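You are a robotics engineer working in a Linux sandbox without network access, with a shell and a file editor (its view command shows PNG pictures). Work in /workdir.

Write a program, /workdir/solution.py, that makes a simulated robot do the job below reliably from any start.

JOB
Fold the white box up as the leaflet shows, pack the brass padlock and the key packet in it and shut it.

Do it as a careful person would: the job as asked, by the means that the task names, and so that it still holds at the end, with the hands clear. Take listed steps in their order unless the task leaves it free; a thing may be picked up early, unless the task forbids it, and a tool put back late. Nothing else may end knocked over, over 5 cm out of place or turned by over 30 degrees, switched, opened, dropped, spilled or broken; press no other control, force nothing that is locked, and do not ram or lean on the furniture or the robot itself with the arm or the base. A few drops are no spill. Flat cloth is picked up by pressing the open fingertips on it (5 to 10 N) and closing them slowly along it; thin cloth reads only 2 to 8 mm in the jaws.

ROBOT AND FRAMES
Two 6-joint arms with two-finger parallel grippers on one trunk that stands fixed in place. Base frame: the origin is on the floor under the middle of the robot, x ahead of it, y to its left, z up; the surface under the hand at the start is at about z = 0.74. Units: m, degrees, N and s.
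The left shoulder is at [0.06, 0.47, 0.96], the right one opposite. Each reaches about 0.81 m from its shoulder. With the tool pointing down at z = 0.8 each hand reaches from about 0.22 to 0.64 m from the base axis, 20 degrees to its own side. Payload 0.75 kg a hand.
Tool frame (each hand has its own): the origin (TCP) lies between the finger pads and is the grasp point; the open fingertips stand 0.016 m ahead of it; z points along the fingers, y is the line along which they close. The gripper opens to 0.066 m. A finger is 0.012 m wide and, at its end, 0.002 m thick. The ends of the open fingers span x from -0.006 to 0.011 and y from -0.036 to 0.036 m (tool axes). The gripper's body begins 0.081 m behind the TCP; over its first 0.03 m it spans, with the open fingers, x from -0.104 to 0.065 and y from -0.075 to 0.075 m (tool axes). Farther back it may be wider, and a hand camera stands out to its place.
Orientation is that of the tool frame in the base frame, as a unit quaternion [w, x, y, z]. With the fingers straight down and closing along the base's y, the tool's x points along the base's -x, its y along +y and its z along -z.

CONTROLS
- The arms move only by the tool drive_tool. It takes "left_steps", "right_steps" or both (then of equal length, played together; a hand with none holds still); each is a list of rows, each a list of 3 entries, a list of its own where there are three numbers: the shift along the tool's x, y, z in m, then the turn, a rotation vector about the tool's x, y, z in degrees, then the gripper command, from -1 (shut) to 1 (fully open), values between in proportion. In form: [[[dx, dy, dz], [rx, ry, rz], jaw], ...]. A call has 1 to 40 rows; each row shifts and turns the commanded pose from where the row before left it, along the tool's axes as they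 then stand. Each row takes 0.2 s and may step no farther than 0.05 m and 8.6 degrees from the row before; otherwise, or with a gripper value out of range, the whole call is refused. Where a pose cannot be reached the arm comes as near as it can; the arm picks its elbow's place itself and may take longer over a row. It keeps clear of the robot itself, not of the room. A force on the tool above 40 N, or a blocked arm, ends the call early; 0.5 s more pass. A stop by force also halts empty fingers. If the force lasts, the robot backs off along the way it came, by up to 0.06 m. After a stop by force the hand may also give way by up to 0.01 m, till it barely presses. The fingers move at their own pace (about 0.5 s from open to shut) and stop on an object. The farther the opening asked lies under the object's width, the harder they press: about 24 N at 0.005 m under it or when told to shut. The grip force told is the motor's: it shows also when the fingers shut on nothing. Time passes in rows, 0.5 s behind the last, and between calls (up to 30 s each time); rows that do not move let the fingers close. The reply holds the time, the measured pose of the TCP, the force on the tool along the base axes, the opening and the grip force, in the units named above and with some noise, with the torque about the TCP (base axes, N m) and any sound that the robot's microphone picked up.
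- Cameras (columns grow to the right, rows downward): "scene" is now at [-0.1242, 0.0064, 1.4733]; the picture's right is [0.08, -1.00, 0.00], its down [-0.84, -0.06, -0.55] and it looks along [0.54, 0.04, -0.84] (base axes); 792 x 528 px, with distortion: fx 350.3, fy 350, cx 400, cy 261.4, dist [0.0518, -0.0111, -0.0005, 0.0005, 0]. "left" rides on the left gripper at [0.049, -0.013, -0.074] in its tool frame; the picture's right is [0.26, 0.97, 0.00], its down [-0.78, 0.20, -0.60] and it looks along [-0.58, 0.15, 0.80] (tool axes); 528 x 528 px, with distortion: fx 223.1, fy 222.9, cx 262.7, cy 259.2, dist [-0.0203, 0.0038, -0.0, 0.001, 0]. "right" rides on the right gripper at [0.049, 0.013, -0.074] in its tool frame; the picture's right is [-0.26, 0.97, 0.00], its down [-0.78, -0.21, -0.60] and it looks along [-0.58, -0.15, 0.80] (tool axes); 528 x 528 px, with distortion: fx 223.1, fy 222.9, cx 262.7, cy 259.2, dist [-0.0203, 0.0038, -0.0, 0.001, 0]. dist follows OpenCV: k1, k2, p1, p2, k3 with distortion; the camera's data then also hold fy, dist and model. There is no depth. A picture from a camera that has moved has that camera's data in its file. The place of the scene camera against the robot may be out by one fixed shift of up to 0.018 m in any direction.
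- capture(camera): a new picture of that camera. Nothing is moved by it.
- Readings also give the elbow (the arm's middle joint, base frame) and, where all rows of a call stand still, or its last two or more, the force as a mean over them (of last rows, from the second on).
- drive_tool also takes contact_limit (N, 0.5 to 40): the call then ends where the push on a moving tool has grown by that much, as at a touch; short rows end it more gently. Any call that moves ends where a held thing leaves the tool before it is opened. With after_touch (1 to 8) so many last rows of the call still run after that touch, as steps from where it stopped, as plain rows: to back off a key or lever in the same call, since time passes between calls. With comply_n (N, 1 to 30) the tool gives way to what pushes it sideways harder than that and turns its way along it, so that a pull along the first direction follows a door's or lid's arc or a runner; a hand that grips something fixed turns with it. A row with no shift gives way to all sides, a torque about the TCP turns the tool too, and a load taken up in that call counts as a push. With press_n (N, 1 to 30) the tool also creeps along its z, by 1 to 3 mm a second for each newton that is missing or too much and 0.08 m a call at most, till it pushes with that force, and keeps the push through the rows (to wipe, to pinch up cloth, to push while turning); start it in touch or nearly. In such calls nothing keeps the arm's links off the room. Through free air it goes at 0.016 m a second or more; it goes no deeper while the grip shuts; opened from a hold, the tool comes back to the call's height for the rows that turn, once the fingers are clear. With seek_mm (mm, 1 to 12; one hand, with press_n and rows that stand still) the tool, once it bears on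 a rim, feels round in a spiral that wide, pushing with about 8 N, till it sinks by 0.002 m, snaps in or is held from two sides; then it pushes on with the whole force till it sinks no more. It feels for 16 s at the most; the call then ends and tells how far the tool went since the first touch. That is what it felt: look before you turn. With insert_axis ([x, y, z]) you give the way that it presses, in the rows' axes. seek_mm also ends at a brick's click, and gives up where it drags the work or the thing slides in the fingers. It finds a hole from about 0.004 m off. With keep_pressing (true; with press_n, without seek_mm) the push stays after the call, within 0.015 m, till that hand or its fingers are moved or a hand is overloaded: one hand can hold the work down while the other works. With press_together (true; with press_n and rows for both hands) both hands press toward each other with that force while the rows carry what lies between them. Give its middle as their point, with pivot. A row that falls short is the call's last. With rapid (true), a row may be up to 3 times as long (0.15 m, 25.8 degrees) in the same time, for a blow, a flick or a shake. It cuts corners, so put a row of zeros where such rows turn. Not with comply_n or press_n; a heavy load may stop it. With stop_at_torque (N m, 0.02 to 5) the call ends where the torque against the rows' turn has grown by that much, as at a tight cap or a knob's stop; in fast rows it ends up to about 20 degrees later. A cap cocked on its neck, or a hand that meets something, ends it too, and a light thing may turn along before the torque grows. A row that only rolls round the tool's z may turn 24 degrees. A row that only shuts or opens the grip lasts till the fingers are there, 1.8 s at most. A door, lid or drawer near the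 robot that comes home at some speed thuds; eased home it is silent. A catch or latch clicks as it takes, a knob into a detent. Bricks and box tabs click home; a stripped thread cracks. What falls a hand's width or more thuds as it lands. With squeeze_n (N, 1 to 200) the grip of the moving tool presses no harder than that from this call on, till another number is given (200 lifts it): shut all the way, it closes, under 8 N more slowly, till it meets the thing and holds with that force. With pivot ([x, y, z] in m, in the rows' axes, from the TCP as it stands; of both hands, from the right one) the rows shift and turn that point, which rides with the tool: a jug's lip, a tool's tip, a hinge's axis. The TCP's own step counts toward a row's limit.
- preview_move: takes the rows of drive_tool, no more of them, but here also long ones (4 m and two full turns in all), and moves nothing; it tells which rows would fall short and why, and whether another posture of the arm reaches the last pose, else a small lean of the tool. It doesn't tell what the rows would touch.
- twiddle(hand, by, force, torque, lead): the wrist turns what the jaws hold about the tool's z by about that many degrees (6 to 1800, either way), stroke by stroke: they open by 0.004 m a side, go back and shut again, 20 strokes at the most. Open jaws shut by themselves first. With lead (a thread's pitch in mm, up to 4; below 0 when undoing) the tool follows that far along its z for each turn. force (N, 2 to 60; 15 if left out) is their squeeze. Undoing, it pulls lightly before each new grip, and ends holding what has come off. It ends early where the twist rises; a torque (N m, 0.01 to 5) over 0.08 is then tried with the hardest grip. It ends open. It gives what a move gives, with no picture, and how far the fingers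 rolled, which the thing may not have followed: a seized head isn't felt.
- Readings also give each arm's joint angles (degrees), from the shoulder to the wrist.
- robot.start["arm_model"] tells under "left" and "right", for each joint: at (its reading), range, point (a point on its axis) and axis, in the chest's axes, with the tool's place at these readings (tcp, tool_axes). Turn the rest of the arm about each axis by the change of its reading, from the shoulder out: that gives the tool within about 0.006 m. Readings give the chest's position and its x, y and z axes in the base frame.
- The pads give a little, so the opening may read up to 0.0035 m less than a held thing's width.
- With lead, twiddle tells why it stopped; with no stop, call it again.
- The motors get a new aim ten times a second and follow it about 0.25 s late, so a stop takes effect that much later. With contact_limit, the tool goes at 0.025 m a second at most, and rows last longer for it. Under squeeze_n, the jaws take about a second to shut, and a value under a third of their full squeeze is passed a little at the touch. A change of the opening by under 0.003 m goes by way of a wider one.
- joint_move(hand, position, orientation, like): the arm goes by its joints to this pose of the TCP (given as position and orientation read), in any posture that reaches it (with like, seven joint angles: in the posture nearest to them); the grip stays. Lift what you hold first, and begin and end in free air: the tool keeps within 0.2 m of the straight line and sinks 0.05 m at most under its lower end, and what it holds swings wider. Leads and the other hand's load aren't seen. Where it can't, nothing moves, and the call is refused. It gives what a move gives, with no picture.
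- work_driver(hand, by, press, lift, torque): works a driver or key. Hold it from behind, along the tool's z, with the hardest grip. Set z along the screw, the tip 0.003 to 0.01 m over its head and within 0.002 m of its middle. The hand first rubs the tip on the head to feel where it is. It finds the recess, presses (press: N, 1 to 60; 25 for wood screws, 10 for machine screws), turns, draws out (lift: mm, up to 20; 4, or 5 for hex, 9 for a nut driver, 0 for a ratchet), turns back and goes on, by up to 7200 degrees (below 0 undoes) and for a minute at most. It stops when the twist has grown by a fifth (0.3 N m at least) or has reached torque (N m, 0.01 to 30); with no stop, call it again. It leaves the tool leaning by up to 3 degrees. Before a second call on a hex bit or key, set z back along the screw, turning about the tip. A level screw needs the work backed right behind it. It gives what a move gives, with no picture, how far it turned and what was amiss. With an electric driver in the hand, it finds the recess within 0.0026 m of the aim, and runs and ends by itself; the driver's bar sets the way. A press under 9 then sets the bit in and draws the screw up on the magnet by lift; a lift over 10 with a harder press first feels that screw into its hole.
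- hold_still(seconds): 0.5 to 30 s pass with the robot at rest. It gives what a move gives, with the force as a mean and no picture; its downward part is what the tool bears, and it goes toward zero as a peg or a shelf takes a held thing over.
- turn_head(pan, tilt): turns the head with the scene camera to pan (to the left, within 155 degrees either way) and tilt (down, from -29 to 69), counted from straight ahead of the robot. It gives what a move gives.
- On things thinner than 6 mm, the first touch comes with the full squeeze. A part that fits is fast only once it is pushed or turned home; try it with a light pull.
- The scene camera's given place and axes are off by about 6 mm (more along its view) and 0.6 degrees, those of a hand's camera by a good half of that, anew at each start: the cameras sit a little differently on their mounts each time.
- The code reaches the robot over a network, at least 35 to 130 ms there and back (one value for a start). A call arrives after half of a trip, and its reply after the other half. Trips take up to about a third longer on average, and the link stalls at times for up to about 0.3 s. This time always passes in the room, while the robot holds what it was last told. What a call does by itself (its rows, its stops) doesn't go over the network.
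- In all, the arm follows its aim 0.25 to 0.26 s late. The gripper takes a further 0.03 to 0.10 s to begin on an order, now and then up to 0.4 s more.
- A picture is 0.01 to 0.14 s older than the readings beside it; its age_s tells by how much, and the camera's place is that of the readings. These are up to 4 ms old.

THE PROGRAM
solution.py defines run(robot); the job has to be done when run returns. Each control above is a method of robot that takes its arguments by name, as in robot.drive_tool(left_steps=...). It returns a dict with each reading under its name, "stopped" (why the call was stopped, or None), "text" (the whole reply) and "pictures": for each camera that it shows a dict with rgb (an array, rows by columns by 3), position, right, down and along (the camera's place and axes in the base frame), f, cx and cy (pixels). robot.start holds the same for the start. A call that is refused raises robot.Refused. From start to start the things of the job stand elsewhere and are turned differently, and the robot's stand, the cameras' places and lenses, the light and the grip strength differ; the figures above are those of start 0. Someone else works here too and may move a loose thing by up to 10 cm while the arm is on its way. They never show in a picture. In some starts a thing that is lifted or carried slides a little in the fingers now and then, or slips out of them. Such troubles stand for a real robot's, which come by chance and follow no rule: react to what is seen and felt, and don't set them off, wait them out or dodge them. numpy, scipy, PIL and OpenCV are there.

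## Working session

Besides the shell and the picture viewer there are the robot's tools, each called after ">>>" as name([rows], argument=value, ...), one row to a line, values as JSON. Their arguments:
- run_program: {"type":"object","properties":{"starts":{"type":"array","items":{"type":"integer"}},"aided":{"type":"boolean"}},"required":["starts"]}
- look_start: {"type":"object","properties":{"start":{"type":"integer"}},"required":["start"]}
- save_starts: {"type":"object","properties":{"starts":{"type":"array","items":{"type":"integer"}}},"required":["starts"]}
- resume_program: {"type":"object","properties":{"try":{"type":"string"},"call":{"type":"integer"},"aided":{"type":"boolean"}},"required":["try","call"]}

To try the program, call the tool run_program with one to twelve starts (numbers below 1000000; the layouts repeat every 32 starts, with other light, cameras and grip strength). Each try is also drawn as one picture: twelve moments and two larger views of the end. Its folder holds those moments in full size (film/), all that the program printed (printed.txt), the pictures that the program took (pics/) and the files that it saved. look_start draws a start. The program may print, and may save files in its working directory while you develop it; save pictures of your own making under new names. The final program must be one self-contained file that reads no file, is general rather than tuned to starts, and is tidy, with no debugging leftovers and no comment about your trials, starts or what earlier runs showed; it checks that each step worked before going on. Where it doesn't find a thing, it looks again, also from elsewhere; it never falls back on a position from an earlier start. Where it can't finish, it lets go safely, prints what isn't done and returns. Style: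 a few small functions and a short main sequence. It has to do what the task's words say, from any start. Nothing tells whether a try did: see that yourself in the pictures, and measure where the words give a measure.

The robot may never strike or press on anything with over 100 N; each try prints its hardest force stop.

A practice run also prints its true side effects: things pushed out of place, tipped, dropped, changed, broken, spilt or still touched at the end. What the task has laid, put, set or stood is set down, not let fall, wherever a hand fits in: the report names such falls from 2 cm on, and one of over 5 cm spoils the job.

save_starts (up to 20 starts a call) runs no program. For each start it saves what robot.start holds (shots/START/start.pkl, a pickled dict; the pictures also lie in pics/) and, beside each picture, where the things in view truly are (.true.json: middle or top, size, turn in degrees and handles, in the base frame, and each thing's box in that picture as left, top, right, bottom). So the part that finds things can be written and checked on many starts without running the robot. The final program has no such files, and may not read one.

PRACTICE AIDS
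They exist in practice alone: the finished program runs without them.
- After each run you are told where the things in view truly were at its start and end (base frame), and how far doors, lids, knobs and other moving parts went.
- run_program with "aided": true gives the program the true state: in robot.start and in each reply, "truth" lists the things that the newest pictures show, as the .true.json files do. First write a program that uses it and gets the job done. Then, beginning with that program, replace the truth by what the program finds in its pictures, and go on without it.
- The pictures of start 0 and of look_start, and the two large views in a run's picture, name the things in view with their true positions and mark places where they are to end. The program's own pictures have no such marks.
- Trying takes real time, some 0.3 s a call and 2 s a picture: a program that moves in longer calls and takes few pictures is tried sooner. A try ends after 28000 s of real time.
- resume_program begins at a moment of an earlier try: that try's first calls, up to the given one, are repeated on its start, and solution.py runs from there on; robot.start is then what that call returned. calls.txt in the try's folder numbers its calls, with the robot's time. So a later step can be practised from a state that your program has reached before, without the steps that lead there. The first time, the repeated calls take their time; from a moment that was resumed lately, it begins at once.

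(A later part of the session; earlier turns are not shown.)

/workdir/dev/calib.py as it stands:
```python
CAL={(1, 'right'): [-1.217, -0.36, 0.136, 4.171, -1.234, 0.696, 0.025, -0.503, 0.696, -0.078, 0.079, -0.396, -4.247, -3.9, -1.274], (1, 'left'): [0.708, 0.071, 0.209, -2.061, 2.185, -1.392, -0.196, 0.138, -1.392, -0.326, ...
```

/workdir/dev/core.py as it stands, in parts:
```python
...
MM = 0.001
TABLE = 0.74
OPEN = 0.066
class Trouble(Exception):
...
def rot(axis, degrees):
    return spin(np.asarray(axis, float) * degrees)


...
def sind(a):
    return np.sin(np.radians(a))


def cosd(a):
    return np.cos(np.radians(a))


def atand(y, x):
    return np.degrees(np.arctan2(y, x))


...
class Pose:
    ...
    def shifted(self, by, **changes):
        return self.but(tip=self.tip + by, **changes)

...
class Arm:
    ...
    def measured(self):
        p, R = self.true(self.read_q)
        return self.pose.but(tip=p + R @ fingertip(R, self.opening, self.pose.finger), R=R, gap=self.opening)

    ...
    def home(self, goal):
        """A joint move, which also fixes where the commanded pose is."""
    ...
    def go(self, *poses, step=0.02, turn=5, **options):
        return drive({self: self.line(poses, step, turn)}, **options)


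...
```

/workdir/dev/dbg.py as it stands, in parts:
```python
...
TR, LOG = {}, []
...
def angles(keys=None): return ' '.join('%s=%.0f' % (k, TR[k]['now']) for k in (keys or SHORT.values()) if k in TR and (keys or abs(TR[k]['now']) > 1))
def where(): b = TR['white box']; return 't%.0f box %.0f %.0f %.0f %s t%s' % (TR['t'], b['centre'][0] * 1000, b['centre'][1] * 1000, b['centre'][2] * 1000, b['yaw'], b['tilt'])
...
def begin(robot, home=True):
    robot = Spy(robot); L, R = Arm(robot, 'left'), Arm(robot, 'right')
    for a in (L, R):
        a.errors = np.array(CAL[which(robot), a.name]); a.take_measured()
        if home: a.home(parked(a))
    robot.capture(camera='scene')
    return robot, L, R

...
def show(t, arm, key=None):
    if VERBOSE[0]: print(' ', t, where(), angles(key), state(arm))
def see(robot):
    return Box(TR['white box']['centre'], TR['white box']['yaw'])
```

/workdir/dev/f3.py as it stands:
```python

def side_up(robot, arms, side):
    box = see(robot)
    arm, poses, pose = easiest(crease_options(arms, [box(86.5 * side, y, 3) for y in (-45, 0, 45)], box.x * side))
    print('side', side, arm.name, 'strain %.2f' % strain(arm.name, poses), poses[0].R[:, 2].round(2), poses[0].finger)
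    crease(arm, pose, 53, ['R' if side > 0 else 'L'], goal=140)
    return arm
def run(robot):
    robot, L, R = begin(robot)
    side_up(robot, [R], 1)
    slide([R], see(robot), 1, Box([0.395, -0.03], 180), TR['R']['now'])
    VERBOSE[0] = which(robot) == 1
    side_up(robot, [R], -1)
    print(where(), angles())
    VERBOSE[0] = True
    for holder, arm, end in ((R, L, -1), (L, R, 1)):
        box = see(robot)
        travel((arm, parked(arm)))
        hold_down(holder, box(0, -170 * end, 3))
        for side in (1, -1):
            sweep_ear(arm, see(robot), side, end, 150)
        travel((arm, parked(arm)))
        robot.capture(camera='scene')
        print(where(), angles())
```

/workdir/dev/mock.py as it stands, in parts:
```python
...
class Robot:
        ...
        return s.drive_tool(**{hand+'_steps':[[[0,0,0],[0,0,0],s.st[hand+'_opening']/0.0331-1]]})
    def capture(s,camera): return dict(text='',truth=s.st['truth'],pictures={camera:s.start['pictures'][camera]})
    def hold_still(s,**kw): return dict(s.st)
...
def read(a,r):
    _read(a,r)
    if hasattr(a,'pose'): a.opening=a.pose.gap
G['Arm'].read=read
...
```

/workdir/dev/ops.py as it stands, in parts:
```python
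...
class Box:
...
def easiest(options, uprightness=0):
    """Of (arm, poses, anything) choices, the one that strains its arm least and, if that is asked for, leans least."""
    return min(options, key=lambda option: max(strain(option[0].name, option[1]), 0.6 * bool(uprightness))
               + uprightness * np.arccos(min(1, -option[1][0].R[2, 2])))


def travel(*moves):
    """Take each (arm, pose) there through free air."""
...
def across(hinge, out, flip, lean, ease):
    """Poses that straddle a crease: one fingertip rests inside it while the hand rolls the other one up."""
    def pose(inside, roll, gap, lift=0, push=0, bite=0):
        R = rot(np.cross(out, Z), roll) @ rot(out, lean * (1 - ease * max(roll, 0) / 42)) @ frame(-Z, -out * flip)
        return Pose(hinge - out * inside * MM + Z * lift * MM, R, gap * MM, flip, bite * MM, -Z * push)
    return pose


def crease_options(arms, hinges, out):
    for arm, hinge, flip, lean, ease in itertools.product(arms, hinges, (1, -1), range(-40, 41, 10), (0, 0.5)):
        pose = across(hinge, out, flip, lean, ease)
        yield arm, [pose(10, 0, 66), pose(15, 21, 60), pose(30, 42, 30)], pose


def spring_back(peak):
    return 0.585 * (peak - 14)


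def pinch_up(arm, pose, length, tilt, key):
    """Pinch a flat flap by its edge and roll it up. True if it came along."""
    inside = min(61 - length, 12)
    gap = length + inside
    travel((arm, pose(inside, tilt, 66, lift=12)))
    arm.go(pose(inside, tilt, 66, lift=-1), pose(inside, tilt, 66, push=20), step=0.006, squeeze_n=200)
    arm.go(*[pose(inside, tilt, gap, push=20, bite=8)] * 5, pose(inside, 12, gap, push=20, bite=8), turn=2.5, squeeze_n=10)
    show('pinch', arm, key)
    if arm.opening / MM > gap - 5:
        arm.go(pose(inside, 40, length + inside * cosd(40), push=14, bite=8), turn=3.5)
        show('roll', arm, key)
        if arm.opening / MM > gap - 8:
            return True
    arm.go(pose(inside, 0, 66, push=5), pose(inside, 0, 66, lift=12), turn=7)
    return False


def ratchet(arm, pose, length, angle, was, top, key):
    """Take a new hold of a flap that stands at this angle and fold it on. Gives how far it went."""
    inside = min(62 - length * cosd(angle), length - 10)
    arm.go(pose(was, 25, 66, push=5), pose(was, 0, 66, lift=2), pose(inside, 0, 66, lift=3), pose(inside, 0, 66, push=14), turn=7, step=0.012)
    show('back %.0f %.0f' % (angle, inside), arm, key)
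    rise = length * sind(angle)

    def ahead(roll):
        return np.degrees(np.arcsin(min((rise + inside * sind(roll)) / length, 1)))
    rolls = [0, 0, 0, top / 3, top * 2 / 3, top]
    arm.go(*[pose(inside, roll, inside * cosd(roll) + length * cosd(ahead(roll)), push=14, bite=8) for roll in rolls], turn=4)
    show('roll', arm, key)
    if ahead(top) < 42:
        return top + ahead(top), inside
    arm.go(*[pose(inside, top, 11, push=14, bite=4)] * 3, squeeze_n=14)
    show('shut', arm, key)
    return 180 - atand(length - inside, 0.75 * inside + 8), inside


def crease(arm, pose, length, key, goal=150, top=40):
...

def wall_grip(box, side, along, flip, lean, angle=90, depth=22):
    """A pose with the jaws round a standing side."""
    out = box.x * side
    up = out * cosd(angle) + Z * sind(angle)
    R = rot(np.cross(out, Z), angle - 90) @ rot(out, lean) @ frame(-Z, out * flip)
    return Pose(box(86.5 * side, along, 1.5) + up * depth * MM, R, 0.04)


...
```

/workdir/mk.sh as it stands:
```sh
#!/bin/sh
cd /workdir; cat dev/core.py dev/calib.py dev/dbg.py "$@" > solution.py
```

>>> run_program(starts=[1,27], aided=true)

```text
start 1: the program crashed; ended at 35 s after 16 calls; force stops 0; side effects: none; picture: runs/034_start1/film.png
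truly, at the start (base frame, m): white box middle [0.422, -0.065, 0.741], turned 173.0 degrees; brass padlock middle [0.492, 0.198, 0.748], turned 16.0 degrees; white box inside top [0.422, -0.066, 0.743], turned 173.0 degrees; key packet middle [0.41, 0.216, 0.748], turned 3.0 degrees; white box right side middle [0.31, -0.051, 0.741], turned to -0.0 degrees (shut 90.0, open 0.0); white box inner wall middle [0.441, 0.092, 0.741], turned to -0.0 degrees (shut 90.0, open 0.0); white box right back ear middle [0.298, -0.148, 0.741], turned to 0.0 degrees (shut 90.0, open 0.0); white box right front ear middle [0.322, 0.046, 0.741], turned to -0.0 degrees (shut 90.0, open 0.0); white box back wall middle [0.41, -0.162, 0.741], turned to -0.0 degrees (shut 90.0, open 0.0); white box wall top middle [0.438, 0.063, 0.741], turned to -0.0 degrees (shut 90.0, open 0.0); white box front wall middle [0.434, 0.033, 0.741], turned to -0.0 degrees (shut 90.0, open 0.0); white box right lid wing middle [0.298, -0.245, 0.741], turned to 0.0 degrees (shut 90.0, open 0.0); white box left side middle [0.535, -0.078, 0.741], turned to -0.0 degrees (shut 90.0, open 0.0); white box lid middle [0.399, -0.254, 0.741], turned to 0.0 degrees (shut 90.0, open 0.0); white box left back ear middle [0.523, -0.175, 0.741], turned to 0.0 degrees (shut 90.0, open 0.0); white box left front ear middle [0.546, 0.019, 0.741], turned to -0.0 degrees (shut 90.0, open 0.0)
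truly, at the end (base frame, m): white box middle [0.421, -0.064, 0.741], turned 173.0 degrees; brass padlock middle [0.492, 0.198, 0.748], turned 16.0 degrees; white box inside top [0.421, -0.065, 0.743], turned 173.0 degrees; key packet middle [0.41, 0.216, 0.748], turned 3.0 degrees; white box right side middle [0.31, -0.051, 0.75], turned to 18.4 degrees (shut 90.0, open 0.0); white box right back ear middle [0.299, -0.148, 0.75], turned to 0.1 degrees (shut 90.0, open 0.0); white box back wall middle [0.41, -0.161, 0.742], turned to 0.0 degrees (shut 90.0, open 0.0); white box right front ear middle [0.321, 0.046, 0.75], turned to -0.0 degrees (shut 90.0, open 0.0); white box right lid wing middle [0.297, -0.245, 0.742], turned to 0.0 degrees (shut 90.0, open 0.0); white box front wall middle [0.432, 0.034, 0.742], turned to 0.2 degrees (shut 90.0, open 0.0); white box lid middle [0.399, -0.254, 0.742], turned to -0.0 degrees (shut 90.0, open 0.0); white box wall top middle [0.436, 0.064, 0.742], turned to -0.0 degrees (shut 90.0, open 0.0); white box left side middle [0.533, -0.077, 0.742], turned to 0.0 degrees (shut 90.0, open 0.0); white box inner wall middle [0.439, 0.093, 0.742], turned to -0.0 degrees (shut 90.0, open 0.0); white box left back ear middle [0.522, -0.174, 0.742], turned to 0.1 degrees (shut 90.0, open 0.0); lever key middle [0.366, 0.577, 0.781], turned -90.0 degrees
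truly, parts that move: white box right side turns from 90 (shut) to 0 (open) degrees: -0 at the start, -0 to 34.9 on the way, 18.4 at the end; white box inner wall turns from 90 (shut) to 0 (open) degrees: -0 at the start, -0 to -0 on the way, -0 at the end; white box right back ear turns from 90 (shut) to 0 (open) degrees: 0 at the start, 0 to 0.1 on the way, 0.1 at the end; white box right front ear turns from 90 (shut) to 0 (open) degrees: -0 at the start, -0 to -0 on the way, -0 at the end; white box back wall turns from 90 (shut) to 0 (open) degrees: -0 at the start, -0 to 0.2 on the way, 0 at the end; white box wall top turns from 90 (shut) to 0 (open) degrees: -0 at the start, -0 to -0 on the way, -0 at the end; white box front wall turns from 90 (shut) to 0 (open) degrees: -0 at the start, -0 to 0.6 on the way, 0.2 at the end; white box right lid wing turns from 90 (shut) to 0 (open) degrees: 0 at the start, 0 to 0 on the way, 0 at the end
side 1 right strain 0.38 [ 0.04  0.34 -0.94] -1
  pinch t11 box 419 -65 741 173.0 t0 R=17 r e[-4 -2  0] r[0 0 1] F[-7 -7 24] g57.8/9
  ! 14.6 stopped in row 8 (right hand): the held thing left the tool; the commanded pose is now the measured one
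  roll t15 box 422 -66 741 173.0 t0 R=14 r e[0 0 0] r[0 0 0] F[ 0 -1  4] g50.5/0
  pinch t24 box 418 -64 741 173.0 t0 R=30 r e[-7 -1  0] r[0 0 1] F[-6 -4 15] g55.0/4
  pinch t34 box 419 -64 741 174.0 t0 R=35 r e[-4 -4 -1] r[-1  0  1] F[-6 -6 16] g54.6/3
Traceback (most recent call last):
  File "solution.py", line 468, in run
    side_up(robot, [R], 1)
    ~~~~~~~^^^^^^^^^^^^^^^
  File "solution.py", line 464, in side_up
    crease(arm, pose, 53, ['R' if side > 0 else 'L'], goal=140)
    ~~~~~~^^^^^^^^^^^^^^^^^^^^^^^^^^^^^^^^^^^^^^^^^^^^^^^^^^^^^
  File "solution.py", line 394, in crease
    raise Trouble('a flap would not come up')
<run_path>.Trouble: a flap would not come up

start 27: the program crashed; ended at 33 s after 16 calls; force stops 0; side effects: none; picture: runs/034_start27/film.png
truly, at the start (base frame, m): white box middle [0.407, -0.038, 0.741], turned -168.0 degrees; brass padlock middle [0.44, 0.208, 0.748], turned -31.0 degrees; white box inside top [0.407, -0.039, 0.743], turned -168.0 degrees; key packet middle [0.602, 0.157, 0.748], turned -13.0 degrees; white box inner wall middle [0.374, 0.117, 0.741], turned to -0.0 degrees (shut 90.0, open 0.0); white box wall top middle [0.38, 0.088, 0.741], turned to -0.0 degrees (shut 90.0, open 0.0); white box front wall middle [0.386, 0.059, 0.741], turned to -0.0 degrees (shut 90.0, open 0.0); white box left front ear middle [0.497, 0.081, 0.741], turned to -0.0 degrees (shut 90.0, open 0.0); white box right front ear middle [0.276, 0.034, 0.741], turned to -0.0 degrees (shut 90.0, open 0.0); white box right side middle [0.296, -0.061, 0.741], turned to -0.0 degrees (shut 90.0, open 0.0); white box right back ear middle [0.316, -0.157, 0.741], turned to 0.0 degrees (shut 90.0, open 0.0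); white box back wall middle [0.427, -0.134, 0.741], turned to -0.0 degrees (shut 90.0, open 0.0); white box left side middle [0.517, -0.014, 0.741], turned to -0.0 degrees (shut 90.0, open 0.0); white box right lid wing middle [0.347, -0.249, 0.741], turned to 0.0 degrees (shut 90.0, open 0.0); lever key middle [0.366, 0.527, 0.781], turned -90.0 degrees; white box lid middle [0.447, -0.225, 0.741], turned to 0.0 degrees (shut 90.0, open 0.0)
truly, at the end (base frame, m): white box middle [0.405, -0.036, 0.742], turned -168.0 degrees; brass padlock middle [0.44, 0.208, 0.748], turned -31.0 degrees; white box inside top [0.406, -0.037, 0.743], turned -168.0 degrees; key packet middle [0.602, 0.157, 0.748], turned -13.0 degrees; white box right side middle [0.296, -0.06, 0.75], turned to 19.5 degrees (shut 90.0, open 0.0); white box right back ear middle [0.317, -0.155, 0.75], turned to 0.1 degrees (shut 90.0, open 0.0); white box back wall middle [0.426, -0.132, 0.742], turned to 0.1 degrees (shut 90.0, open 0.0); white box right front ear middle [0.276, 0.036, 0.75], turned to -0.0 degrees (shut 90.0, open 0.0); white box right lid wing middle [0.348, -0.247, 0.742], turned to 0.0 degrees (shut 90.0, open 0.0); white box lid middle [0.446, -0.222, 0.742], turned to -0.1 degrees (shut 90.0, open 0.0); white box front wall middle [0.384, 0.06, 0.742], turned to 0.2 degrees (shut 90.0, open 0.0); white box wall top middle [0.378, 0.09, 0.742], turned to -0.0 degrees (shut 90.0, open 0.0); lever key middle [0.366, 0.527, 0.781], turned -90.0 degrees; white box left side middle [0.516, -0.011, 0.742], turned to -0.0 degrees (shut 90.0, open 0.0); white box left back ear middle [0.537, -0.107, 0.742], turned to 0.1 degrees (shut 90.0, open 0.0); white box inner wall middle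 [0.372, 0.118, 0.742], turned to -0.0 degrees (shut 90.0, open 0.0)
truly, parts that move: white box inner wall turns from 90 (shut) to 0 (open) degrees: -0 at the start, -0 to -0 on the way, -0 at the end; white box wall top turns from 90 (shut) to 0 (open) degrees: -0 at the start, -0 to -0 on the way, -0 at the end; white box front wall turns from 90 (shut) to 0 (open) degrees: -0 at the start, -0 to 0.4 on the way, 0.2 at the end; white box left front ear turns from 90 (shut) to 0 (open) degrees: -0 at the start, -0 to -0 on the way, -0 at the end; white box right front ear turns from 90 (shut) to 0 (open) degrees: -0 at the start, -0 to -0 on the way, -0 at the end; white box right side turns from 90 (shut) to 0 (open) degrees: -0 at the start, -0 to 44.4 on the way, 19.5 at the end; white box right back ear turns from 90 (shut) to 0 (open) degrees: 0 at the start, 0 to 0.1 on the way, 0.1 at the end; white box back wall turns from 90 (shut) to 0 (open) degrees: -0 at the start, -0 to 0.2 on the way, 0.1 at the end
side 1 right strain 0.62 [-0.1   0.49 -0.87] -1
  pinch t12 box 404 -38 741 -168.0 t0 R=17 r e[-5 -2 -1] r[-1  0  0] F[-10  -6  24] g58.2/10
  roll t14 box 406 -38 741 -168.0 t0 R=44 r e[-8 -1  1] r[-1  0  1] F[-12 -10  20] g51.5/2
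  pinch t23 box 406 -35 741 -168.0 t0 R=25 r e[-6 -1 -1] r[ 0 -1  1] F[-5 -2 20] g53.5/0
  pinch t31 box 405 -36 741 -168.0 t0 R=36 r e[-2 -1  0] r[ 0 -1  0] F[-4 -1 18] g54.9/5
Traceback (most recent call last):
  File "solution.py", line 468, in run
    side_up(robot, [R], 1)
    ~~~~~~~^^^^^^^^^^^^^^^
  File "solution.py", line 464, in side_up
    crease(arm, pose, 53, ['R' if side > 0 else 'L'], goal=140)
    ~~~~~~^^^^^^^^^^^^^^^^^^^^^^^^^^^^^^^^^^^^^^^^^^^^^^^^^^^^^
  File "solution.py", line 394, in crease
    raise Trouble('a flap would not come up')
<run_path>.Trouble: a flap would not come up
```

```bash
cd /workdir && python3 - <<'E'
s=open('dev/ops.py').read()
a=s.index('def spring_back'); b=s.index('def wall_grip')
new='''def spring_back(peak):
    return 0.585 * (peak - 14)


def pinch_up(arm, pose, length, tilt, top, key):
    """Pinch a flat flap by its edge and roll it up. True if it came along."""
    inside = min(61 - length, 12)
    travel((arm, pose(inside, tilt, 66, lift=12)))
    arm.go(pose(inside, tilt, 66, lift=-1), pose(inside, tilt, 66, push=20), step=0.006, squeeze_n=200)
    arm.go(*[pose(inside, tilt, length + inside - 1, push=20, bite=18)] * 3, pose(inside - 1, 8, length + inside - 2, push=20, bite=18),
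           pose(inside - 3, top, length + inside - 6, push=14, bite=15), turn=3.5, squeeze_n=10)
    show('pinch', arm, key)
    if arm.grip > 4:
        return True
    arm.go(pose(inside, 0, 66, push=5), pose(inside, 0, 66, lift=12), turn=7)
    return False


def ratchet(arm, pose, length, angle, was, top, key):
    """Take a new hold of a flap that stands at this angle and fold it on. Gives how far it went."""
    inside = min(62 - length * cosd(angle), length - 10)
    arm.go(pose(was, 25, 66, push=6), pose(was, 0, 66, lift=2), pose(inside, 0, 66, lift=3), pose(inside, 0, 66, push=16), turn=7, step=0.012)
    show('back %.0f %.0f' % (angle, inside), arm, key)

    def gap(roll):
        return inside * cosd(roll) + np.sqrt(max(length ** 2 - (length * sind(angle) + inside * sind(roll)) ** 2, 300))
    arm.go(*[pose(inside, roll, gap(roll), push=16, bite=12) for roll in (0, 0, top / 2, top)], turn=4, squeeze_n=8)
    show('roll', arm, key)
    while arm.opening > 0.013:
        before = arm.opening / MM
        arm.go(pose(inside, top, max(before - 11, 10), push=16, bite=4))
        if before - arm.opening / MM < 4:
            break
    show('shut', arm, key)
    ahead = (arm.opening / MM - inside * cosd(top)) / length
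    return (top + np.degrees(np.arccos(min(ahead, 0.95))) if ahead > 0 else 180 - atand(length - inside, 0.75 * inside + 12)), inside


def crease(arm, pose, length, key, goal=150, top=40):
    if not any(pinch_up(arm, pose, length, tilt, top, key) for tilt in (-2.8, -3.2, -2.5)):
        raise Trouble('a flap would not come up')
    peak, inside = top + 5, min(61 - length, 12) - 3
    for _ in range(4):
        peak, inside = ratchet(arm, pose, length, spring_back(peak), inside, top, key)
        if peak > goal:
            break
    arm.go(pose(inside, top, 34, push=8), pose(inside, 25, 55, push=5), pose(inside, 10, 66, lift=2), pose(28, 10, 66, lift=20),
           pose(28, 10, 66, lift=70), turn=7, squeeze_n=200)
    show('done %.0f' % peak, arm, key)


'''
s=s[:a]+new+s[b:]
open('dev/ops.py','w').write(s)
s=open('dev/mock.py').read()
s=s.replace("a.opening=a.pose.gap","a.opening=a.pose.gap; a.grip=8")
s=s.replace("    def capture(s,camera)","    def capture(s,camera,**k)")
open('dev/mock.py','w').write(s)
s=open('dev/f3.py').read()
s=s.replace("def run(robot):\n","def run(robot):\n  try: main(robot)\n  except Trouble as e: print('TROUBLE', e, where(), angles())\ndef main(robot):\n")
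open('dev/f3.py','w').write(s)
E
./mk.sh dev/ops.py dev/f3.py && python3 dev/mock.py 1 v | grep -v "^  [a-z].* box" | head -40
```

```text
side 1 right strain 0.38 [ 0.04  0.34 -0.94] -1
side -1 right strain 0.61 [ 0.04  0.34 -0.94] 1
t0 box 422 -65 741 173.0 t0 
  ear strain 0.64 [ 0.1  -0.14 -0.98] [ 0.49 -0.85  0.17]
  ear strain 0.88 [ 0.35 -0.36 -0.87] [-0.78  0.41 -0.48]
t0 box 422 -65 741 173.0 t0 
  ear strain 0.03 [ 0.  0. -1.] [1. 0. 0.]
  ear strain 0.54 [ 0.16 -0.07 -0.98] [0.99 0.01 0.16]
t0 box 422 -65 741 173.0 t0 
ok rows 413
left [ -61.  -14.   53.  -19.   27. -112.] [-16.  56. 122.   7.  68.  98.]
right [  16.  -11.   55. -144.   22.  -65.] [ 81.  64. 119.  40.  84. 142.]
```

>>> run_program(starts=[1,27], aided=true)

```text
start 1: the program ran to its end; ended at 75 s after 32 calls; force stops 0; side effects: none; picture: runs/035_start1/film.png
truly, at the start (base frame, m): white box middle [0.422, -0.065, 0.741], turned 173.0 degrees; brass padlock middle [0.492, 0.198, 0.748], turned 16.0 degrees; white box inside top [0.422, -0.066, 0.743], turned 173.0 degrees; key packet middle [0.41, 0.216, 0.748], turned 3.0 degrees; white box right side middle [0.31, -0.051, 0.741], turned to -0.0 degrees (shut 90.0, open 0.0); white box inner wall middle [0.441, 0.092, 0.741], turned to -0.0 degrees (shut 90.0, open 0.0); white box right back ear middle [0.298, -0.148, 0.741], turned to 0.0 degrees (shut 90.0, open 0.0); white box right front ear middle [0.322, 0.046, 0.741], turned to -0.0 degrees (shut 90.0, open 0.0); white box back wall middle [0.41, -0.162, 0.741], turned to -0.0 degrees (shut 90.0, open 0.0); white box wall top middle [0.438, 0.063, 0.741], turned to -0.0 degrees (shut 90.0, open 0.0); white box front wall middle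 [0.434, 0.033, 0.741], turned to -0.0 degrees (shut 90.0, open 0.0); white box right lid wing middle [0.298, -0.245, 0.741], turned to 0.0 degrees (shut 90.0, open 0.0); white box left side middle [0.535, -0.078, 0.741], turned to -0.0 degrees (shut 90.0, open 0.0); white box lid middle [0.399, -0.254, 0.741], turned to 0.0 degrees (shut 90.0, open 0.0); white box left back ear middle [0.523, -0.175, 0.741], turned to 0.0 degrees (shut 90.0, open 0.0); white box left front ear middle [0.546, 0.019, 0.741], turned to -0.0 degrees (shut 90.0, open 0.0)
truly, at the end (base frame, m): white box middle [0.39, -0.034, 0.742], turned 177.0 degrees; brass padlock middle [0.492, 0.198, 0.748], turned 16.0 degrees; white box inside top [0.39, -0.036, 0.743], turned 177.0 degrees; key packet middle [0.41, 0.216, 0.748], turned 3.0 degrees; white box left side middle [0.503, -0.039, 0.742], turned to 0.1 degrees (shut 90.0, open 0.0); white box left back ear middle [0.498, -0.136, 0.742], turned to 0.2 degrees (shut 90.0, open 0.0); white box left front ear middle [0.507, 0.058, 0.742], turned to 0.3 degrees (shut 90.0, open 0.0); white box back wall middle [0.385, -0.132, 0.742], turned to -0.0 degrees (shut 90.0, open 0.0); white box left lid wing middle [0.483, -0.233, 0.742], turned to 0.0 degrees (shut 90.0, open 0.0); white box front wall middle [0.394, 0.064, 0.742], turned to 0.2 degrees (shut 90.0, open 0.0); white box lid middle [0.381, -0.225, 0.742], turned to 0.0 degrees (shut 90.0, open 0.0); white box wall top middle [0.395, 0.094, 0.742], turned to -0.1 degrees (shut 90.0, open 0.0); white box right side middle [0.29, -0.03, 0.765], turned to 60.8 degrees (shut 90.0, open 0.0); leaflet middle [0.681, -0.22, 0.873], turned -101.0 degrees; white box inner wall middle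 [0.397, 0.123, 0.742], turned to -0.0 degrees (shut 90.0, open 0.0); white box right back ear middle [0.286, -0.127, 0.765], turned to 0.1 degrees (shut 90.0, open 0.0)
truly, parts that move: white box right side turns from 90 (shut) to 0 (open) degrees: -0 at the start, -0 to 125.8 on the way, 60.8 at the end; white box inner wall turns from 90 (shut) to 0 (open) degrees: -0 at the start, -0.1 to -0 on the way, -0 at the end; white box right back ear turns from 90 (shut) to 0 (open) degrees: 0 at the start, 0 to 0.1 on the way, 0.1 at the end; white box right front ear turns from 90 (shut) to 0 (open) degrees: -0 at the start, -0 to -0 on the way, -0 at the end; white box back wall turns from 90 (shut) to 0 (open) degrees: -0 at the start, -0 to 0.2 on the way, -0 at the end; white box wall top turns from 90 (shut) to 0 (open) degrees: -0 at the start, -0.1 to -0 on the way, -0.1 at the end; white box front wall turns from 90 (shut) to 0 (open) degrees: -0 at the start, -0 to 0.4 on the way, 0.2 at the end; white box right lid wing turns from 90 (shut) to 0 (open) degrees: 0 at the start, 0 to 0.1 on the way, 0.1 at the end
side 1 right strain 0.38 [ 0.04  0.34 -0.94] -1
  pinch t12 box 420 -65 741 173.0 t0 R=43 r e[-7  0  1] r[0 0 2] F[-11 -10  20] g49.8/10
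  back 18 12 t15 box 427 -65 741 172.0 t0 R=16 r e[-2 -1 -1] r[0 0 0] F[-3 -6 22] g65.0/0
  roll t18 box 427 -64 741 172.0 t0 R=56 r e[-7  0  1] r[0 0 2] F[-8 -5 19] g48.8/7
  shut t19 box 428 -64 741 172.0 t0 R=57 r e[-6  1  1] r[0 1 2] F[-17 -13  30] g48.7/6
  back 39 21 t22 box 434 -65 741 172.0 t0 R=26 r e[-2 -2 -1] r[0 1 0] F[-8 -9 23] g65.3/0
  roll t25 box 434 -65 741 172.0 t0 R=76 r e[-3 -2  1] r[0 0 1] F[-13 -12  27] g45.3/7
  shut t26 box 434 -64 741 172.0 t0 R=77 r e[-2 -1  1] r[0 1 1] F[-16 -15  29] g45.4/7
  back 48 27 t29 box 438 -64 741 172.0 t0 R=38 r e[-1  0 -1] r[0 0 0] F[ 0  1 17] g65.2/0
  roll t32 box 436 -65 741 172.0 t0 R=105 r e[-5 -1  1] r[0 0 0] F[-6 -4 16] g25.2/0
  shut t33 box 436 -65 741 172.0 t0 R=126 r e[-6 -1  1] r[-1  0  0] F[-8 -7 20] g7.0/0
  done 141 t36 box 446 -63 742 172.0 t0 R=62 r e[-1 -1  2] r[0 0 0] F[-1 -1 -7] g65.9/0
  grip t40 box 445 -63 741 172.0 t0 R=61 r e[-1  0 -1] r[0 0 0] F[-4 -8  5] g2.0/21
  slid t41 box 395 -29 743 180.0 t1 R=61 r e[-1  1  1] r[0 0 0] F[ 4 16 -6] g2.0/21
side -1 right strain 0.76 [ 0.    0.34 -0.94] 1
  pinch t52 box 394 -31 741 178.0 t0 L=0 r e[ 4 -7  1] r[ 0  1 -1] F[1 1 7] g39.5/0
  pinch t62 box 393 -31 741 178.0 t0 L=1 r e[ 2 -3  1] r[0 1 0] F[5 5 5] g39.7/0
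  pinch t73 box 391 -34 741 177.0 t0 L=0 r e[ 1 -4  0] r[ 0  1 -1] F[2 1 7] g39.4/0
TROUBLE a flap would not come up t75 box 390 -34 742 177.0 t0 R=61

start 27: the program ran to its end; ended at 157 s after 69 calls; force stops 0; side effects: pk box inner is still touched; picture: runs/035_start27/film.png
truly, at the start (base frame, m): white box middle [0.407, -0.038, 0.741], turned -168.0 degrees; brass padlock middle [0.44, 0.208, 0.748], turned -31.0 degrees; white box inside top [0.407, -0.039, 0.743], turned -168.0 degrees; key packet middle [0.602, 0.157, 0.748], turned -13.0 degrees; white box inner wall middle [0.374, 0.117, 0.741], turned to -0.0 degrees (shut 90.0, open 0.0); white box wall top middle [0.38, 0.088, 0.741], turned to -0.0 degrees (shut 90.0, open 0.0); white box front wall middle [0.386, 0.059, 0.741], turned to -0.0 degrees (shut 90.0, open 0.0); white box left front ear middle [0.497, 0.081, 0.741], turned to -0.0 degrees (shut 90.0, open 0.0); white box right front ear middle [0.276, 0.034, 0.741], turned to -0.0 degrees (shut 90.0, open 0.0); white box right side middle [0.296, -0.061, 0.741], turned to -0.0 degrees (shut 90.0, open 0.0); white box right back ear middle [0.316, -0.157, 0.741], turned to 0.0 degrees (shut 90.0, open 0.0); white box back wall middle [0.427, -0.134, 0.741], turned to -0.0 degrees (shut 90.0, open 0.0); white box left side middle [0.517, -0.014, 0.741], turned to -0.0 degrees (shut 90.0, open 0.0); white box right lid wing middle [0.347, -0.249, 0.741], turned to 0.0 degrees (shut 90.0, open 0.0); lever key middle [0.366, 0.527, 0.781], turned -90.0 degrees; white box lid middle [0.447, -0.225, 0.741], turned to 0.0 degrees (shut 90.0, open 0.0)
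truly, at the end (base frame, m): white box middle [0.374, -0.042, 0.742], turned 179.0 degrees; brass padlock middle [0.44, 0.208, 0.748], turned -31.0 degrees; white box inside top [0.374, -0.044, 0.743], turned 179.0 degrees; key packet middle [0.602, 0.157, 0.748], turned -13.0 degrees; white box inner wall middle [0.378, 0.115, 0.741], turned to 0.1 degrees (shut 90.0, open 0.0); white box wall top middle [0.377, 0.086, 0.741], turned to -0.1 degrees (shut 90.0, open 0.0); white box front wall middle [0.376, 0.056, 0.742], turned to -0.0 degrees (shut 90.0, open 0.0); white box right front ear middle [0.282, 0.058, 0.767], turned to -1.3 degrees (shut 90.0, open 0.0); white box left front ear middle [0.485, 0.052, 0.756], turned to -0.6 degrees (shut 90.0, open 0.0); white box right side middle [0.28, -0.04, 0.767], turned to 73.3 degrees (shut 90.0, open 0.0); white box left side middle [0.483, -0.045, 0.756], turned to 33.8 degrees (shut 90.0, open 0.0); white box lid flap middle [0.367, -0.322, 0.742], turned to 0.1 degrees (shut 90.0, open 0.0); white box back wall middle [0.371, -0.14, 0.742], turned to -0.0 degrees (shut 90.0, open 0.0); white box right back ear middle [0.277, -0.137, 0.767], turned to 0.4 degrees (shut 90.0, open 0.0); white box lid middle [0.369, -0.233, 0.741], turned to 0.0 degrees (shut 90.0, open 0.0); white box left back ear middle [0.48, -0.143, 0.756], turned to 0.2 degrees (shut 90.0, open 0.0)
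truly, parts that move: white box inner wall turns from 90 (shut) to 0 (open) degrees: -0 at the start, -0.1 to 1.3 on the way, 0.1 at the end; white box wall top turns from 90 (shut) to 0 (open) degrees: -0 at the start, -0.1 to 1 on the way, -0.1 at the end; white box front wall turns from 90 (shut) to 0 (open) degrees: -0 at the start, -0 to 0.4 on the way, -0 at the end; white box left front ear turns from 90 (shut) to 0 (open) degrees: -0 at the start, -1.6 to 0.4 on the way, -0.6 at the end; white box right front ear turns from 90 (shut) to 0 (open) degrees: -0 at the start, -12.6 to 0.2 on the way, -1.3 at the end; white box right side turns from 90 (shut) to 0 (open) degrees: -0 at the start, -0 to 140.8 on the way, 73.3 at the end; white box right back ear turns from 90 (shut) to 0 (open) degrees: 0 at the start, -12.6 to 0.4 on the way, 0.4 at the end; white box back wall turns from 90 (shut) to 0 (open) degrees: -0 at the start, -0.5 to 0.4 on the way, -0 at the end
side 1 right strain 0.62 [-0.1   0.49 -0.87] -1
  pinch t12 box 407 -38 741 -168.0 t0 R=44 r e[-5 -1  0] r[0 0 1] F[-10  -8  22] g51.3/2
  pinch t23 box 411 -36 741 -169.0 t0 R=52 r e[-2 -1  1] r[ 0 -1  1] F[-6 -4 19] g48.8/9
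  back 18 12 t26 box 414 -35 741 -169.0 t0 R=23 r e[-3 -2 -1] r[0 0 1] F[-7 -9 21] g65.2/0
  roll t29 box 413 -35 741 -169.0 t0 R=60 r e[-6 -3  1] r[ 0 -1  2] F[-10  -8  22] g47.1/9
  shut t30 box 417 -33 741 -170.0 t0 R=60 r e[-3  1  1] r[0 0 2] F[-17 -14  32] g47.1/9
  back 41 22 t33 box 418 -35 741 -170.0 t0 R=29 r e[-2 -1 -1] r[0 0 1] F[-10 -10  23] g65.2/0
  roll t36 box 419 -34 741 -170.0 t0 R=84 r e[-1  0  1] r[0 0 1] F[-12 -10  28] g42.8/0
  shut t38 box 419 -34 741 -170.0 t0 R=119 r e[-4 -1  1] r[-1  0  0] F[-5 -2 19] g11.5/0
  back 69 43 t41 box 420 -38 741 -169.0 t0 R=58 r e[-3 -2 -1] r[0 0 1] F[-5 -4 18] g65.3/0
  roll t45 box 419 -38 741 -169.0 t0 R=109 r e[-4 -3  1] r[-1 -1  0] F[-8 -4 17] g37.4/0
  shut t48 box 422 -36 741 -170.0 t0 R=141 r e[-4 -1  1] r[-1  1  0] F[-8 -7 24] g15.0/6
  done 167 t51 box 425 -36 741 -169.0 t0 R=73 r e[ 0 -2  2] r[0 0 0] F[-1  1 -7] g65.8/0
  grip t54 box 427 -37 742 -170.0 t0 R=74 rb=-1 r e[1 0 1] r[0 0 0] F[-3 -6  3] g2.1/33
  slid t56 box 396 -31 742 180.0 t0 R=73 rb=-1 r e[1 0 2] r[0 0 0] F[ -4 -11   3] g2.1/32
side -1 right strain 0.77 [ 0.    0.34 -0.94] 1
t109 box 365 -40 741 178.0 t0 R=72 L=34
  ear strain 0.55 [ 0.  0. -1.] [1. 0. 0.]
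  swept t120 box 369 -41 741 177.0 t0 R=121 L=34 rb=-1 I=1 l e[-1  2  2] r[0 0 0] F[-7 12  3] g0.0/26
  ear strain 0.60 [ 0.23 -0.25 -0.94] [-0.46  0.82 -0.33]
  swept t128 box 370 -41 742 177.0 t0 R=74 L=34 lf=-2 rb=-1 I=1 l e[-2  2  1] r[0 0 0] F[-8 11  1] g0.0/25
t131 box 370 -41 742 177.0 t0 R=73 L=34 lf=-2 rb=-1 I=1
  ear strain 0.34 [ 0.  0. -1.] [1. 0. 0.]
  swept t143 box 373 -42 741 178.0 t0 R=120 L=34 rf=-1 r e[-4  0  1] r[0 0 0] F[-7 -9  3] g0.1/26
  ear strain 0.60 [ 0.  0. -1.] [-0. -1.  0.]
  swept t153 box 374 -42 742 179.0 t0 R=73 L=34 rf=-1 r e[0 0 2] r[0 0 0] F[-10 -10   3] g0.1/26
t157 box 374 -42 742 179.0 t0 R=73 L=34 rf=-1
```

```bash
cd /workdir && cut -c1-150 runs/035_start1/calls.txt | sed -n 18,26p; cut -c1-150 runs/035_start27/calls.txt | sed -n 22,32p; grep -n "which\|head" dev/dbg.py | head
```

```text
18 39.8 s drive_tool
19 41.4 s drive_tool
20 43.2 s drive_tool
21 45.6 s drive_tool
22 47.6 s drive_tool
23 51.8 s drive_tool
24 53.8 s drive_tool
25 56.0 s drive_tool
26 58.0 s drive_tool
22 47.5 s drive_tool
23 50.7 s drive_tool
24 52.9 s drive_tool
25 54.3 s drive_tool
26 55.7 s drive_tool
27 58.3 s drive_tool
28 60.7 s drive_tool
29 62.6 s drive_tool
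30 67.1 s drive_tool
31 69.2 s drive_tool
32 71.4 s drive_tool
13:            ex = [l for l in r['text'].split('\n') if l and not l.startswith(('t:', 'left_', 'right_', 'chest', 'head pan', 'left joints', 'right joints', 'stops so far'))]
24:def which(robot):
25:    return {-10.2: 1, 25.3: 23, 18.9: 27}[min((-10.2, 25.3, 18.9), key=lambda v: abs(v - robot.start['head pan, tilt'][0]))]
30:        a.errors = np.array(CAL[which(robot), a.name]); a.take_measured()
```

View /workdir/runs/035_start27/film.png

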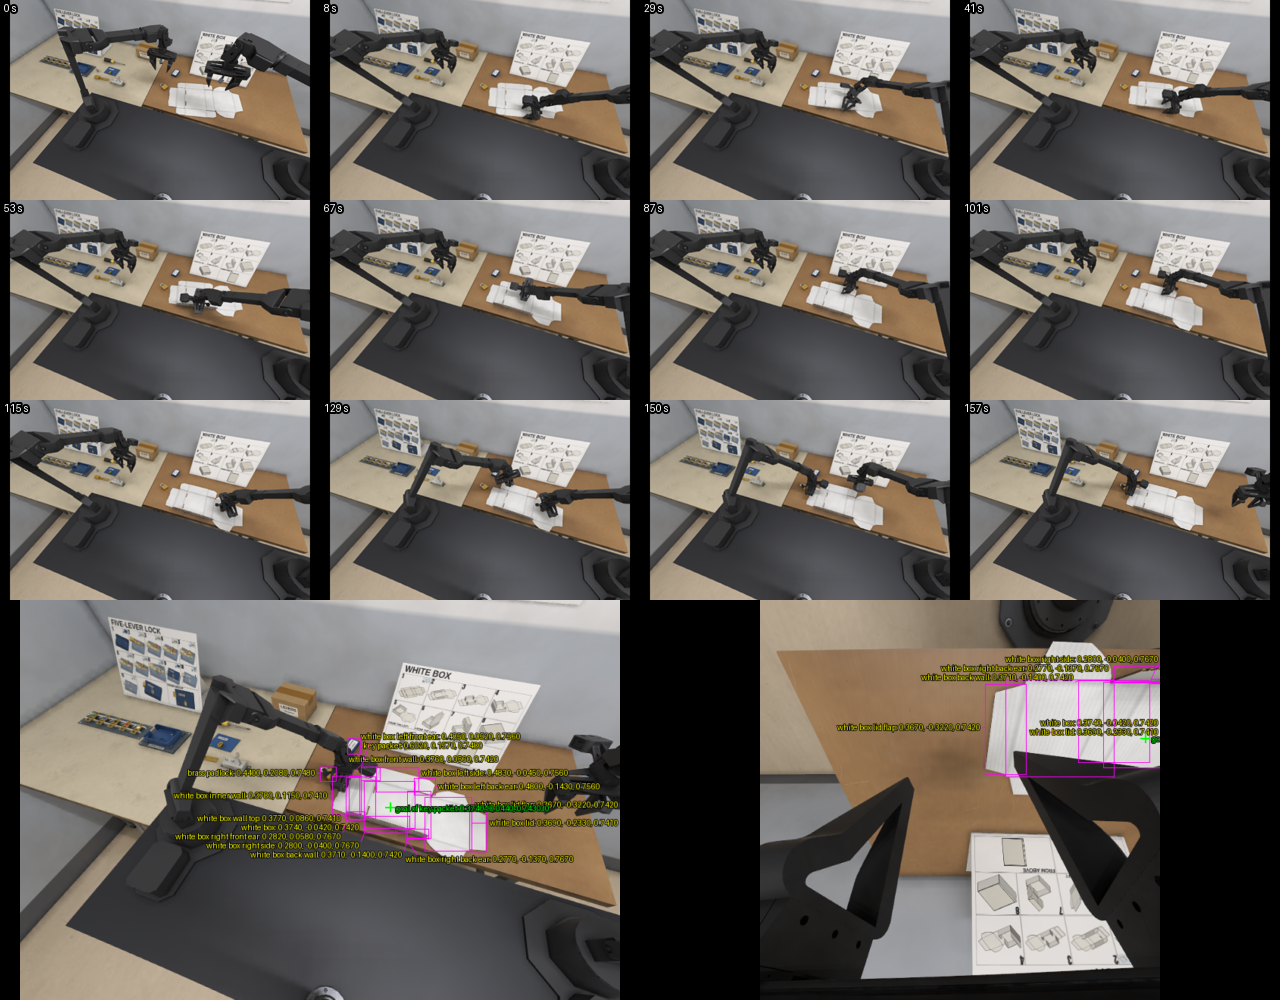

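```bash
cd /workdir && cat > dev/f4.py <<'E'
def run(robot):
    robot, L, R = begin(robot, False)
    arm = R; arm.home(arm.pose.shifted(Z * 0.02, gap=OPEN))
    box = see(robot)
    _, poses, _ = easiest(crease_options([R], [box(-86.5, 45, 3)], -box.x)); flip = poses[0].finger
    T = lambda: np.degrees(np.arcsin(-arm.measured().R[2, 1] * flip))
    A = lambda: 86.5 + (arm.measured().tip - see(robot).centre) @ box.x * 1000
    H = lambda: (arm.measured().tip[2] - TABLE) * 1000
    S = lambda: 'T%.1f a%.1f z%.1f F%s' % (T(), A(), H(), arm.force.round().astype(int))
    pose = across(box(-86.5, 45, 3), -box.x, flip, 20 if poses[0].R[1, 2] * (rot(-box.x, 20) @ -Z)[1] > 0 else -20, 0)
    travel((arm, pose(8, -1, 66, lift=12))); print('hover', S())
    arm.go(pose(8, -1, 66, lift=-1), pose(8, -1, 66, push=20), step=0.006)
    for t in (-1, -2, -3, -4, -5, -4, -3, -2, -1):
        arm.go(pose(8, t, 66, push=20), pose(8, t, 66, push=20)); print(t, S())
    arm.go(pose(8, -1, 66, lift=12))
    for N, tilt in itertools.product((20, 30), (-2.3, -2.8, -3.3, -3.8)):
        box = see(robot); pose = across(box(-86.5, 45, 3), -box.x, flip, 20 if poses[0].R[1, 2] * (rot(-box.x, 20) @ -Z)[1] > 0 else -20, 0)
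        arm.go(pose(8, tilt, 66, lift=8), pose(8, tilt, 66, lift=-1), pose(8, tilt, 66, push=N), step=0.006, squeeze_n=200)
        line = 'tilt %.1f N %d | %s' % (tilt, N, S())
        arm.go(*[pose(8, tilt, 60, push=N, bite=14)] * 3, squeeze_n=10)
        line += ' | %s g%.1f/%.0f' % (S(), arm.opening * 1000, arm.grip)
        arm.go(pose(8, 10, 60, push=N, bite=14), turn=2.5)
        print(line, '| a%.1f g%.1f/%.0f L%.1f' % (A(), arm.opening * 1000, arm.grip, TR['L']['now']), where())
        a = 8
        arm.go(pose(a, 5, 66, lift=3), pose(a, 5, 66, lift=22), pose(a + 25, 0, 66, lift=22), pose(a + 25, -2, 66, push=8), pose(a + 25, -2, 66, push=8), pose(a + 25, 0, 66, lift=14), squeeze_n=200)
E
./mk.sh dev/ops.py dev/f4.py
```

```text
(no output)
```

>>> resume_program(try="035_start1", call=20, aided=true)

```text
start 1: the program ran to its end; ended at 130 s after 46 calls; force stops 0; side effects: none; picture: runs/036_start1/film.png
truly, at the start (base frame, m): white box middle [0.422, -0.065, 0.741], turned 173.0 degrees; brass padlock middle [0.492, 0.198, 0.748], turned 16.0 degrees; white box inside top [0.422, -0.066, 0.743], turned 173.0 degrees; key packet middle [0.41, 0.216, 0.748], turned 3.0 degrees; white box right side middle [0.31, -0.051, 0.741], turned to -0.0 degrees (shut 90.0, open 0.0); white box inner wall middle [0.441, 0.092, 0.741], turned to -0.0 degrees (shut 90.0, open 0.0); white box right back ear middle [0.298, -0.148, 0.741], turned to 0.0 degrees (shut 90.0, open 0.0); white box right front ear middle [0.322, 0.046, 0.741], turned to -0.0 degrees (shut 90.0, open 0.0); white box back wall middle [0.41, -0.162, 0.741], turned to -0.0 degrees (shut 90.0, open 0.0); white box wall top middle [0.438, 0.063, 0.741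], turned to -0.0 degrees (shut 90.0, open 0.0); white box front wall middle [0.434, 0.033, 0.741], turned to -0.0 degrees (shut 90.0, open 0.0); white box right lid wing middle [0.298, -0.245, 0.741], turned to 0.0 degrees (shut 90.0, open 0.0); white box left side middle [0.535, -0.078, 0.741], turned to -0.0 degrees (shut 90.0, open 0.0); white box lid middle [0.399, -0.254, 0.741], turned to 0.0 degrees (shut 90.0, open 0.0); white box left back ear middle [0.523, -0.175, 0.741], turned to 0.0 degrees (shut 90.0, open 0.0); white box left front ear middle [0.546, 0.019, 0.741], turned to -0.0 degrees (shut 90.0, open 0.0)
truly, at the end (base frame, m): white box middle [0.362, -0.025, 0.742], turned 168.0 degrees; brass padlock middle [0.492, 0.198, 0.748], turned 16.0 degrees; white box inside top [0.362, -0.026, 0.743], turned 168.0 degrees; key packet middle [0.41, 0.216, 0.748], turned 3.0 degrees; white box left side middle [0.473, -0.048, 0.742], turned to -0.0 degrees (shut 90.0, open 0.0); white box left back ear middle [0.453, -0.144, 0.742], turned to 1.3 degrees (shut 90.0, open 0.0); white box back wall middle [0.342, -0.121, 0.742], turned to 0.0 degrees (shut 90.0, open 0.0); white box left front ear middle [0.493, 0.047, 0.742], turned to 0.3 degrees (shut 90.0, open 0.0); white box left lid wing middle [0.422, -0.236, 0.742], turned to 0.1 degrees (shut 90.0, open 0.0); white box front wall middle [0.383, 0.071, 0.742], turned to 0.1 degrees (shut 90.0, open 0.0); white box lid middle [0.323, -0.212, 0.742], turned to -0.0 degrees (shut 90.0, open 0.0); white box right side middle [0.265, -0.004, 0.765], turned to 60.8 degrees (shut 90.0, open 0.0); white box wall top middle [0.389, 0.101, 0.742], turned to -0.0 degrees (shut 90.0, open 0.0); white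 box right back ear middle [0.245, -0.1, 0.765], turned to 0.1 degrees (shut 90.0, open 0.0); white box inner wall middle [0.395, 0.129, 0.742], turned to -0.1 degrees (shut 90.0, open 0.0); white box right front ear middle [0.285, 0.091, 0.765], turned to -0.0 degrees (shut 90.0, open 0.0)
truly, parts that move: white box right side turns from 90 (shut) to 0 (open) degrees: -0 at the start, -0 to 123.5 on the way, 60.8 at the end; white box inner wall turns from 90 (shut) to 0 (open) degrees: -0 at the start, -0.1 to -0 on the way, -0.1 at the end; white box right back ear turns from 90 (shut) to 0 (open) degrees: 0 at the start, 0 to 0.1 on the way, 0.1 at the end; white box right front ear turns from 90 (shut) to 0 (open) degrees: -0 at the start, -0 to -0 on the way, -0 at the end; white box back wall turns from 90 (shut) to 0 (open) degrees: -0 at the start, -0 to 0.4 on the way, 0 at the end; white box wall top turns from 90 (shut) to 0 (open) degrees: -0 at the start, -0.1 to -0 on the way, -0 at the end; white box front wall turns from 90 (shut) to 0 (open) degrees: -0 at the start, -0 to 0.5 on the way, 0.1 at the end; white box right lid wing turns from 90 (shut) to 0 (open) degrees: 0 at the start, 0 to 0.1 on the way, 0.1 at the end
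hover T-0.6 a7.0 z14.6 F[2 2 4]
-1 T-1.3 a8.7 z2.7 F[-6 -4 17]
-2 T-2.0 a8.6 z2.7 F[-8 -6 22]
-3 T-2.6 a7.3 z3.2 F[-15 -12  23]
-4 T-3.6 a6.8 z4.5 F[-17 -14  25]
-5 T-4.1 a6.9 z5.1 F[-16 -12  24]
-4 T-3.3 a7.5 z4.1 F[ 8  6 14]
-3 T-2.4 a7.6 z3.2 F[ 9  6 13]
-2 T-1.6 a7.8 z2.8 F[14  9 11]
-1 T-0.9 a7.5 z2.7 F[12  9 11]
tilt -2.3 N 20 | T-2.1 a8.6 z2.7 F[-8 -6 18] | T-1.6 a5.9 z2.9 F[13 10  9] g58.4/7 | a-0.3 g51.2/8 L12.5 t64 box 390 -33 741 178.0 t0
tilt -2.8 N 20 | T-2.3 a7.1 z3.1 F[-12  -9  18] | T-2.1 a5.6 z3.2 F[15 12 10] g57.9/8 | a0.5 g51.2/8 L12.1 t72 box 386 -32 741 176.0 t0
tilt -3.3 N 20 | T-2.6 a6.9 z3.3 F[-1  1 16] | T-2.4 a4.7 z2.8 F[15 10  9] g56.4/8 | a-0.6 g49.5/7 L12.4 t81 box 382 -32 741 174.0 t0
tilt -3.8 N 20 | T-3.2 a6.8 z3.8 F[-3 -1 17] | T-2.7 a-0.4 z3.4 F[14 10  8] g51.5/8 | a-0.8 g49.4/6 L12.1 t90 box 376 -31 741 173.0 t0
tilt -2.3 N 30 | T-2.0 a7.3 z2.7 F[ 7  6 24] | T-1.6 a7.6 z2.8 F[14 12 16] g59.8/10 | a7.8 g59.1/9 L13.4 t98 box 370 -30 741 172.0 t0
tilt -2.8 N 30 | T-2.0 a6.9 z2.7 F[ 4  4 25] | T-1.9 a7.6 z2.7 F[14 11 17] g59.6/9 | a8.2 g59.1/10 L13.6 t108 box 368 -30 741 171.0 t0
tilt -3.3 N 30 | T-2.3 a6.0 z2.9 F[-3 -2 27] | T-2.2 a6.3 z2.7 F[14 10 17] g58.3/10 | a7.1 g57.5/9 L13.4 t117 box 367 -29 741 169.0 t0
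tilt -3.8 N 30 | T-2.4 a5.9 z3.1 F[-6 -4 26] | T-2.2 a5.7 z2.7 F[13 10 17] g58.4/8 | a5.8 g56.8/10 L13.2 t127 box 366 -28 741 168.0 t0
```

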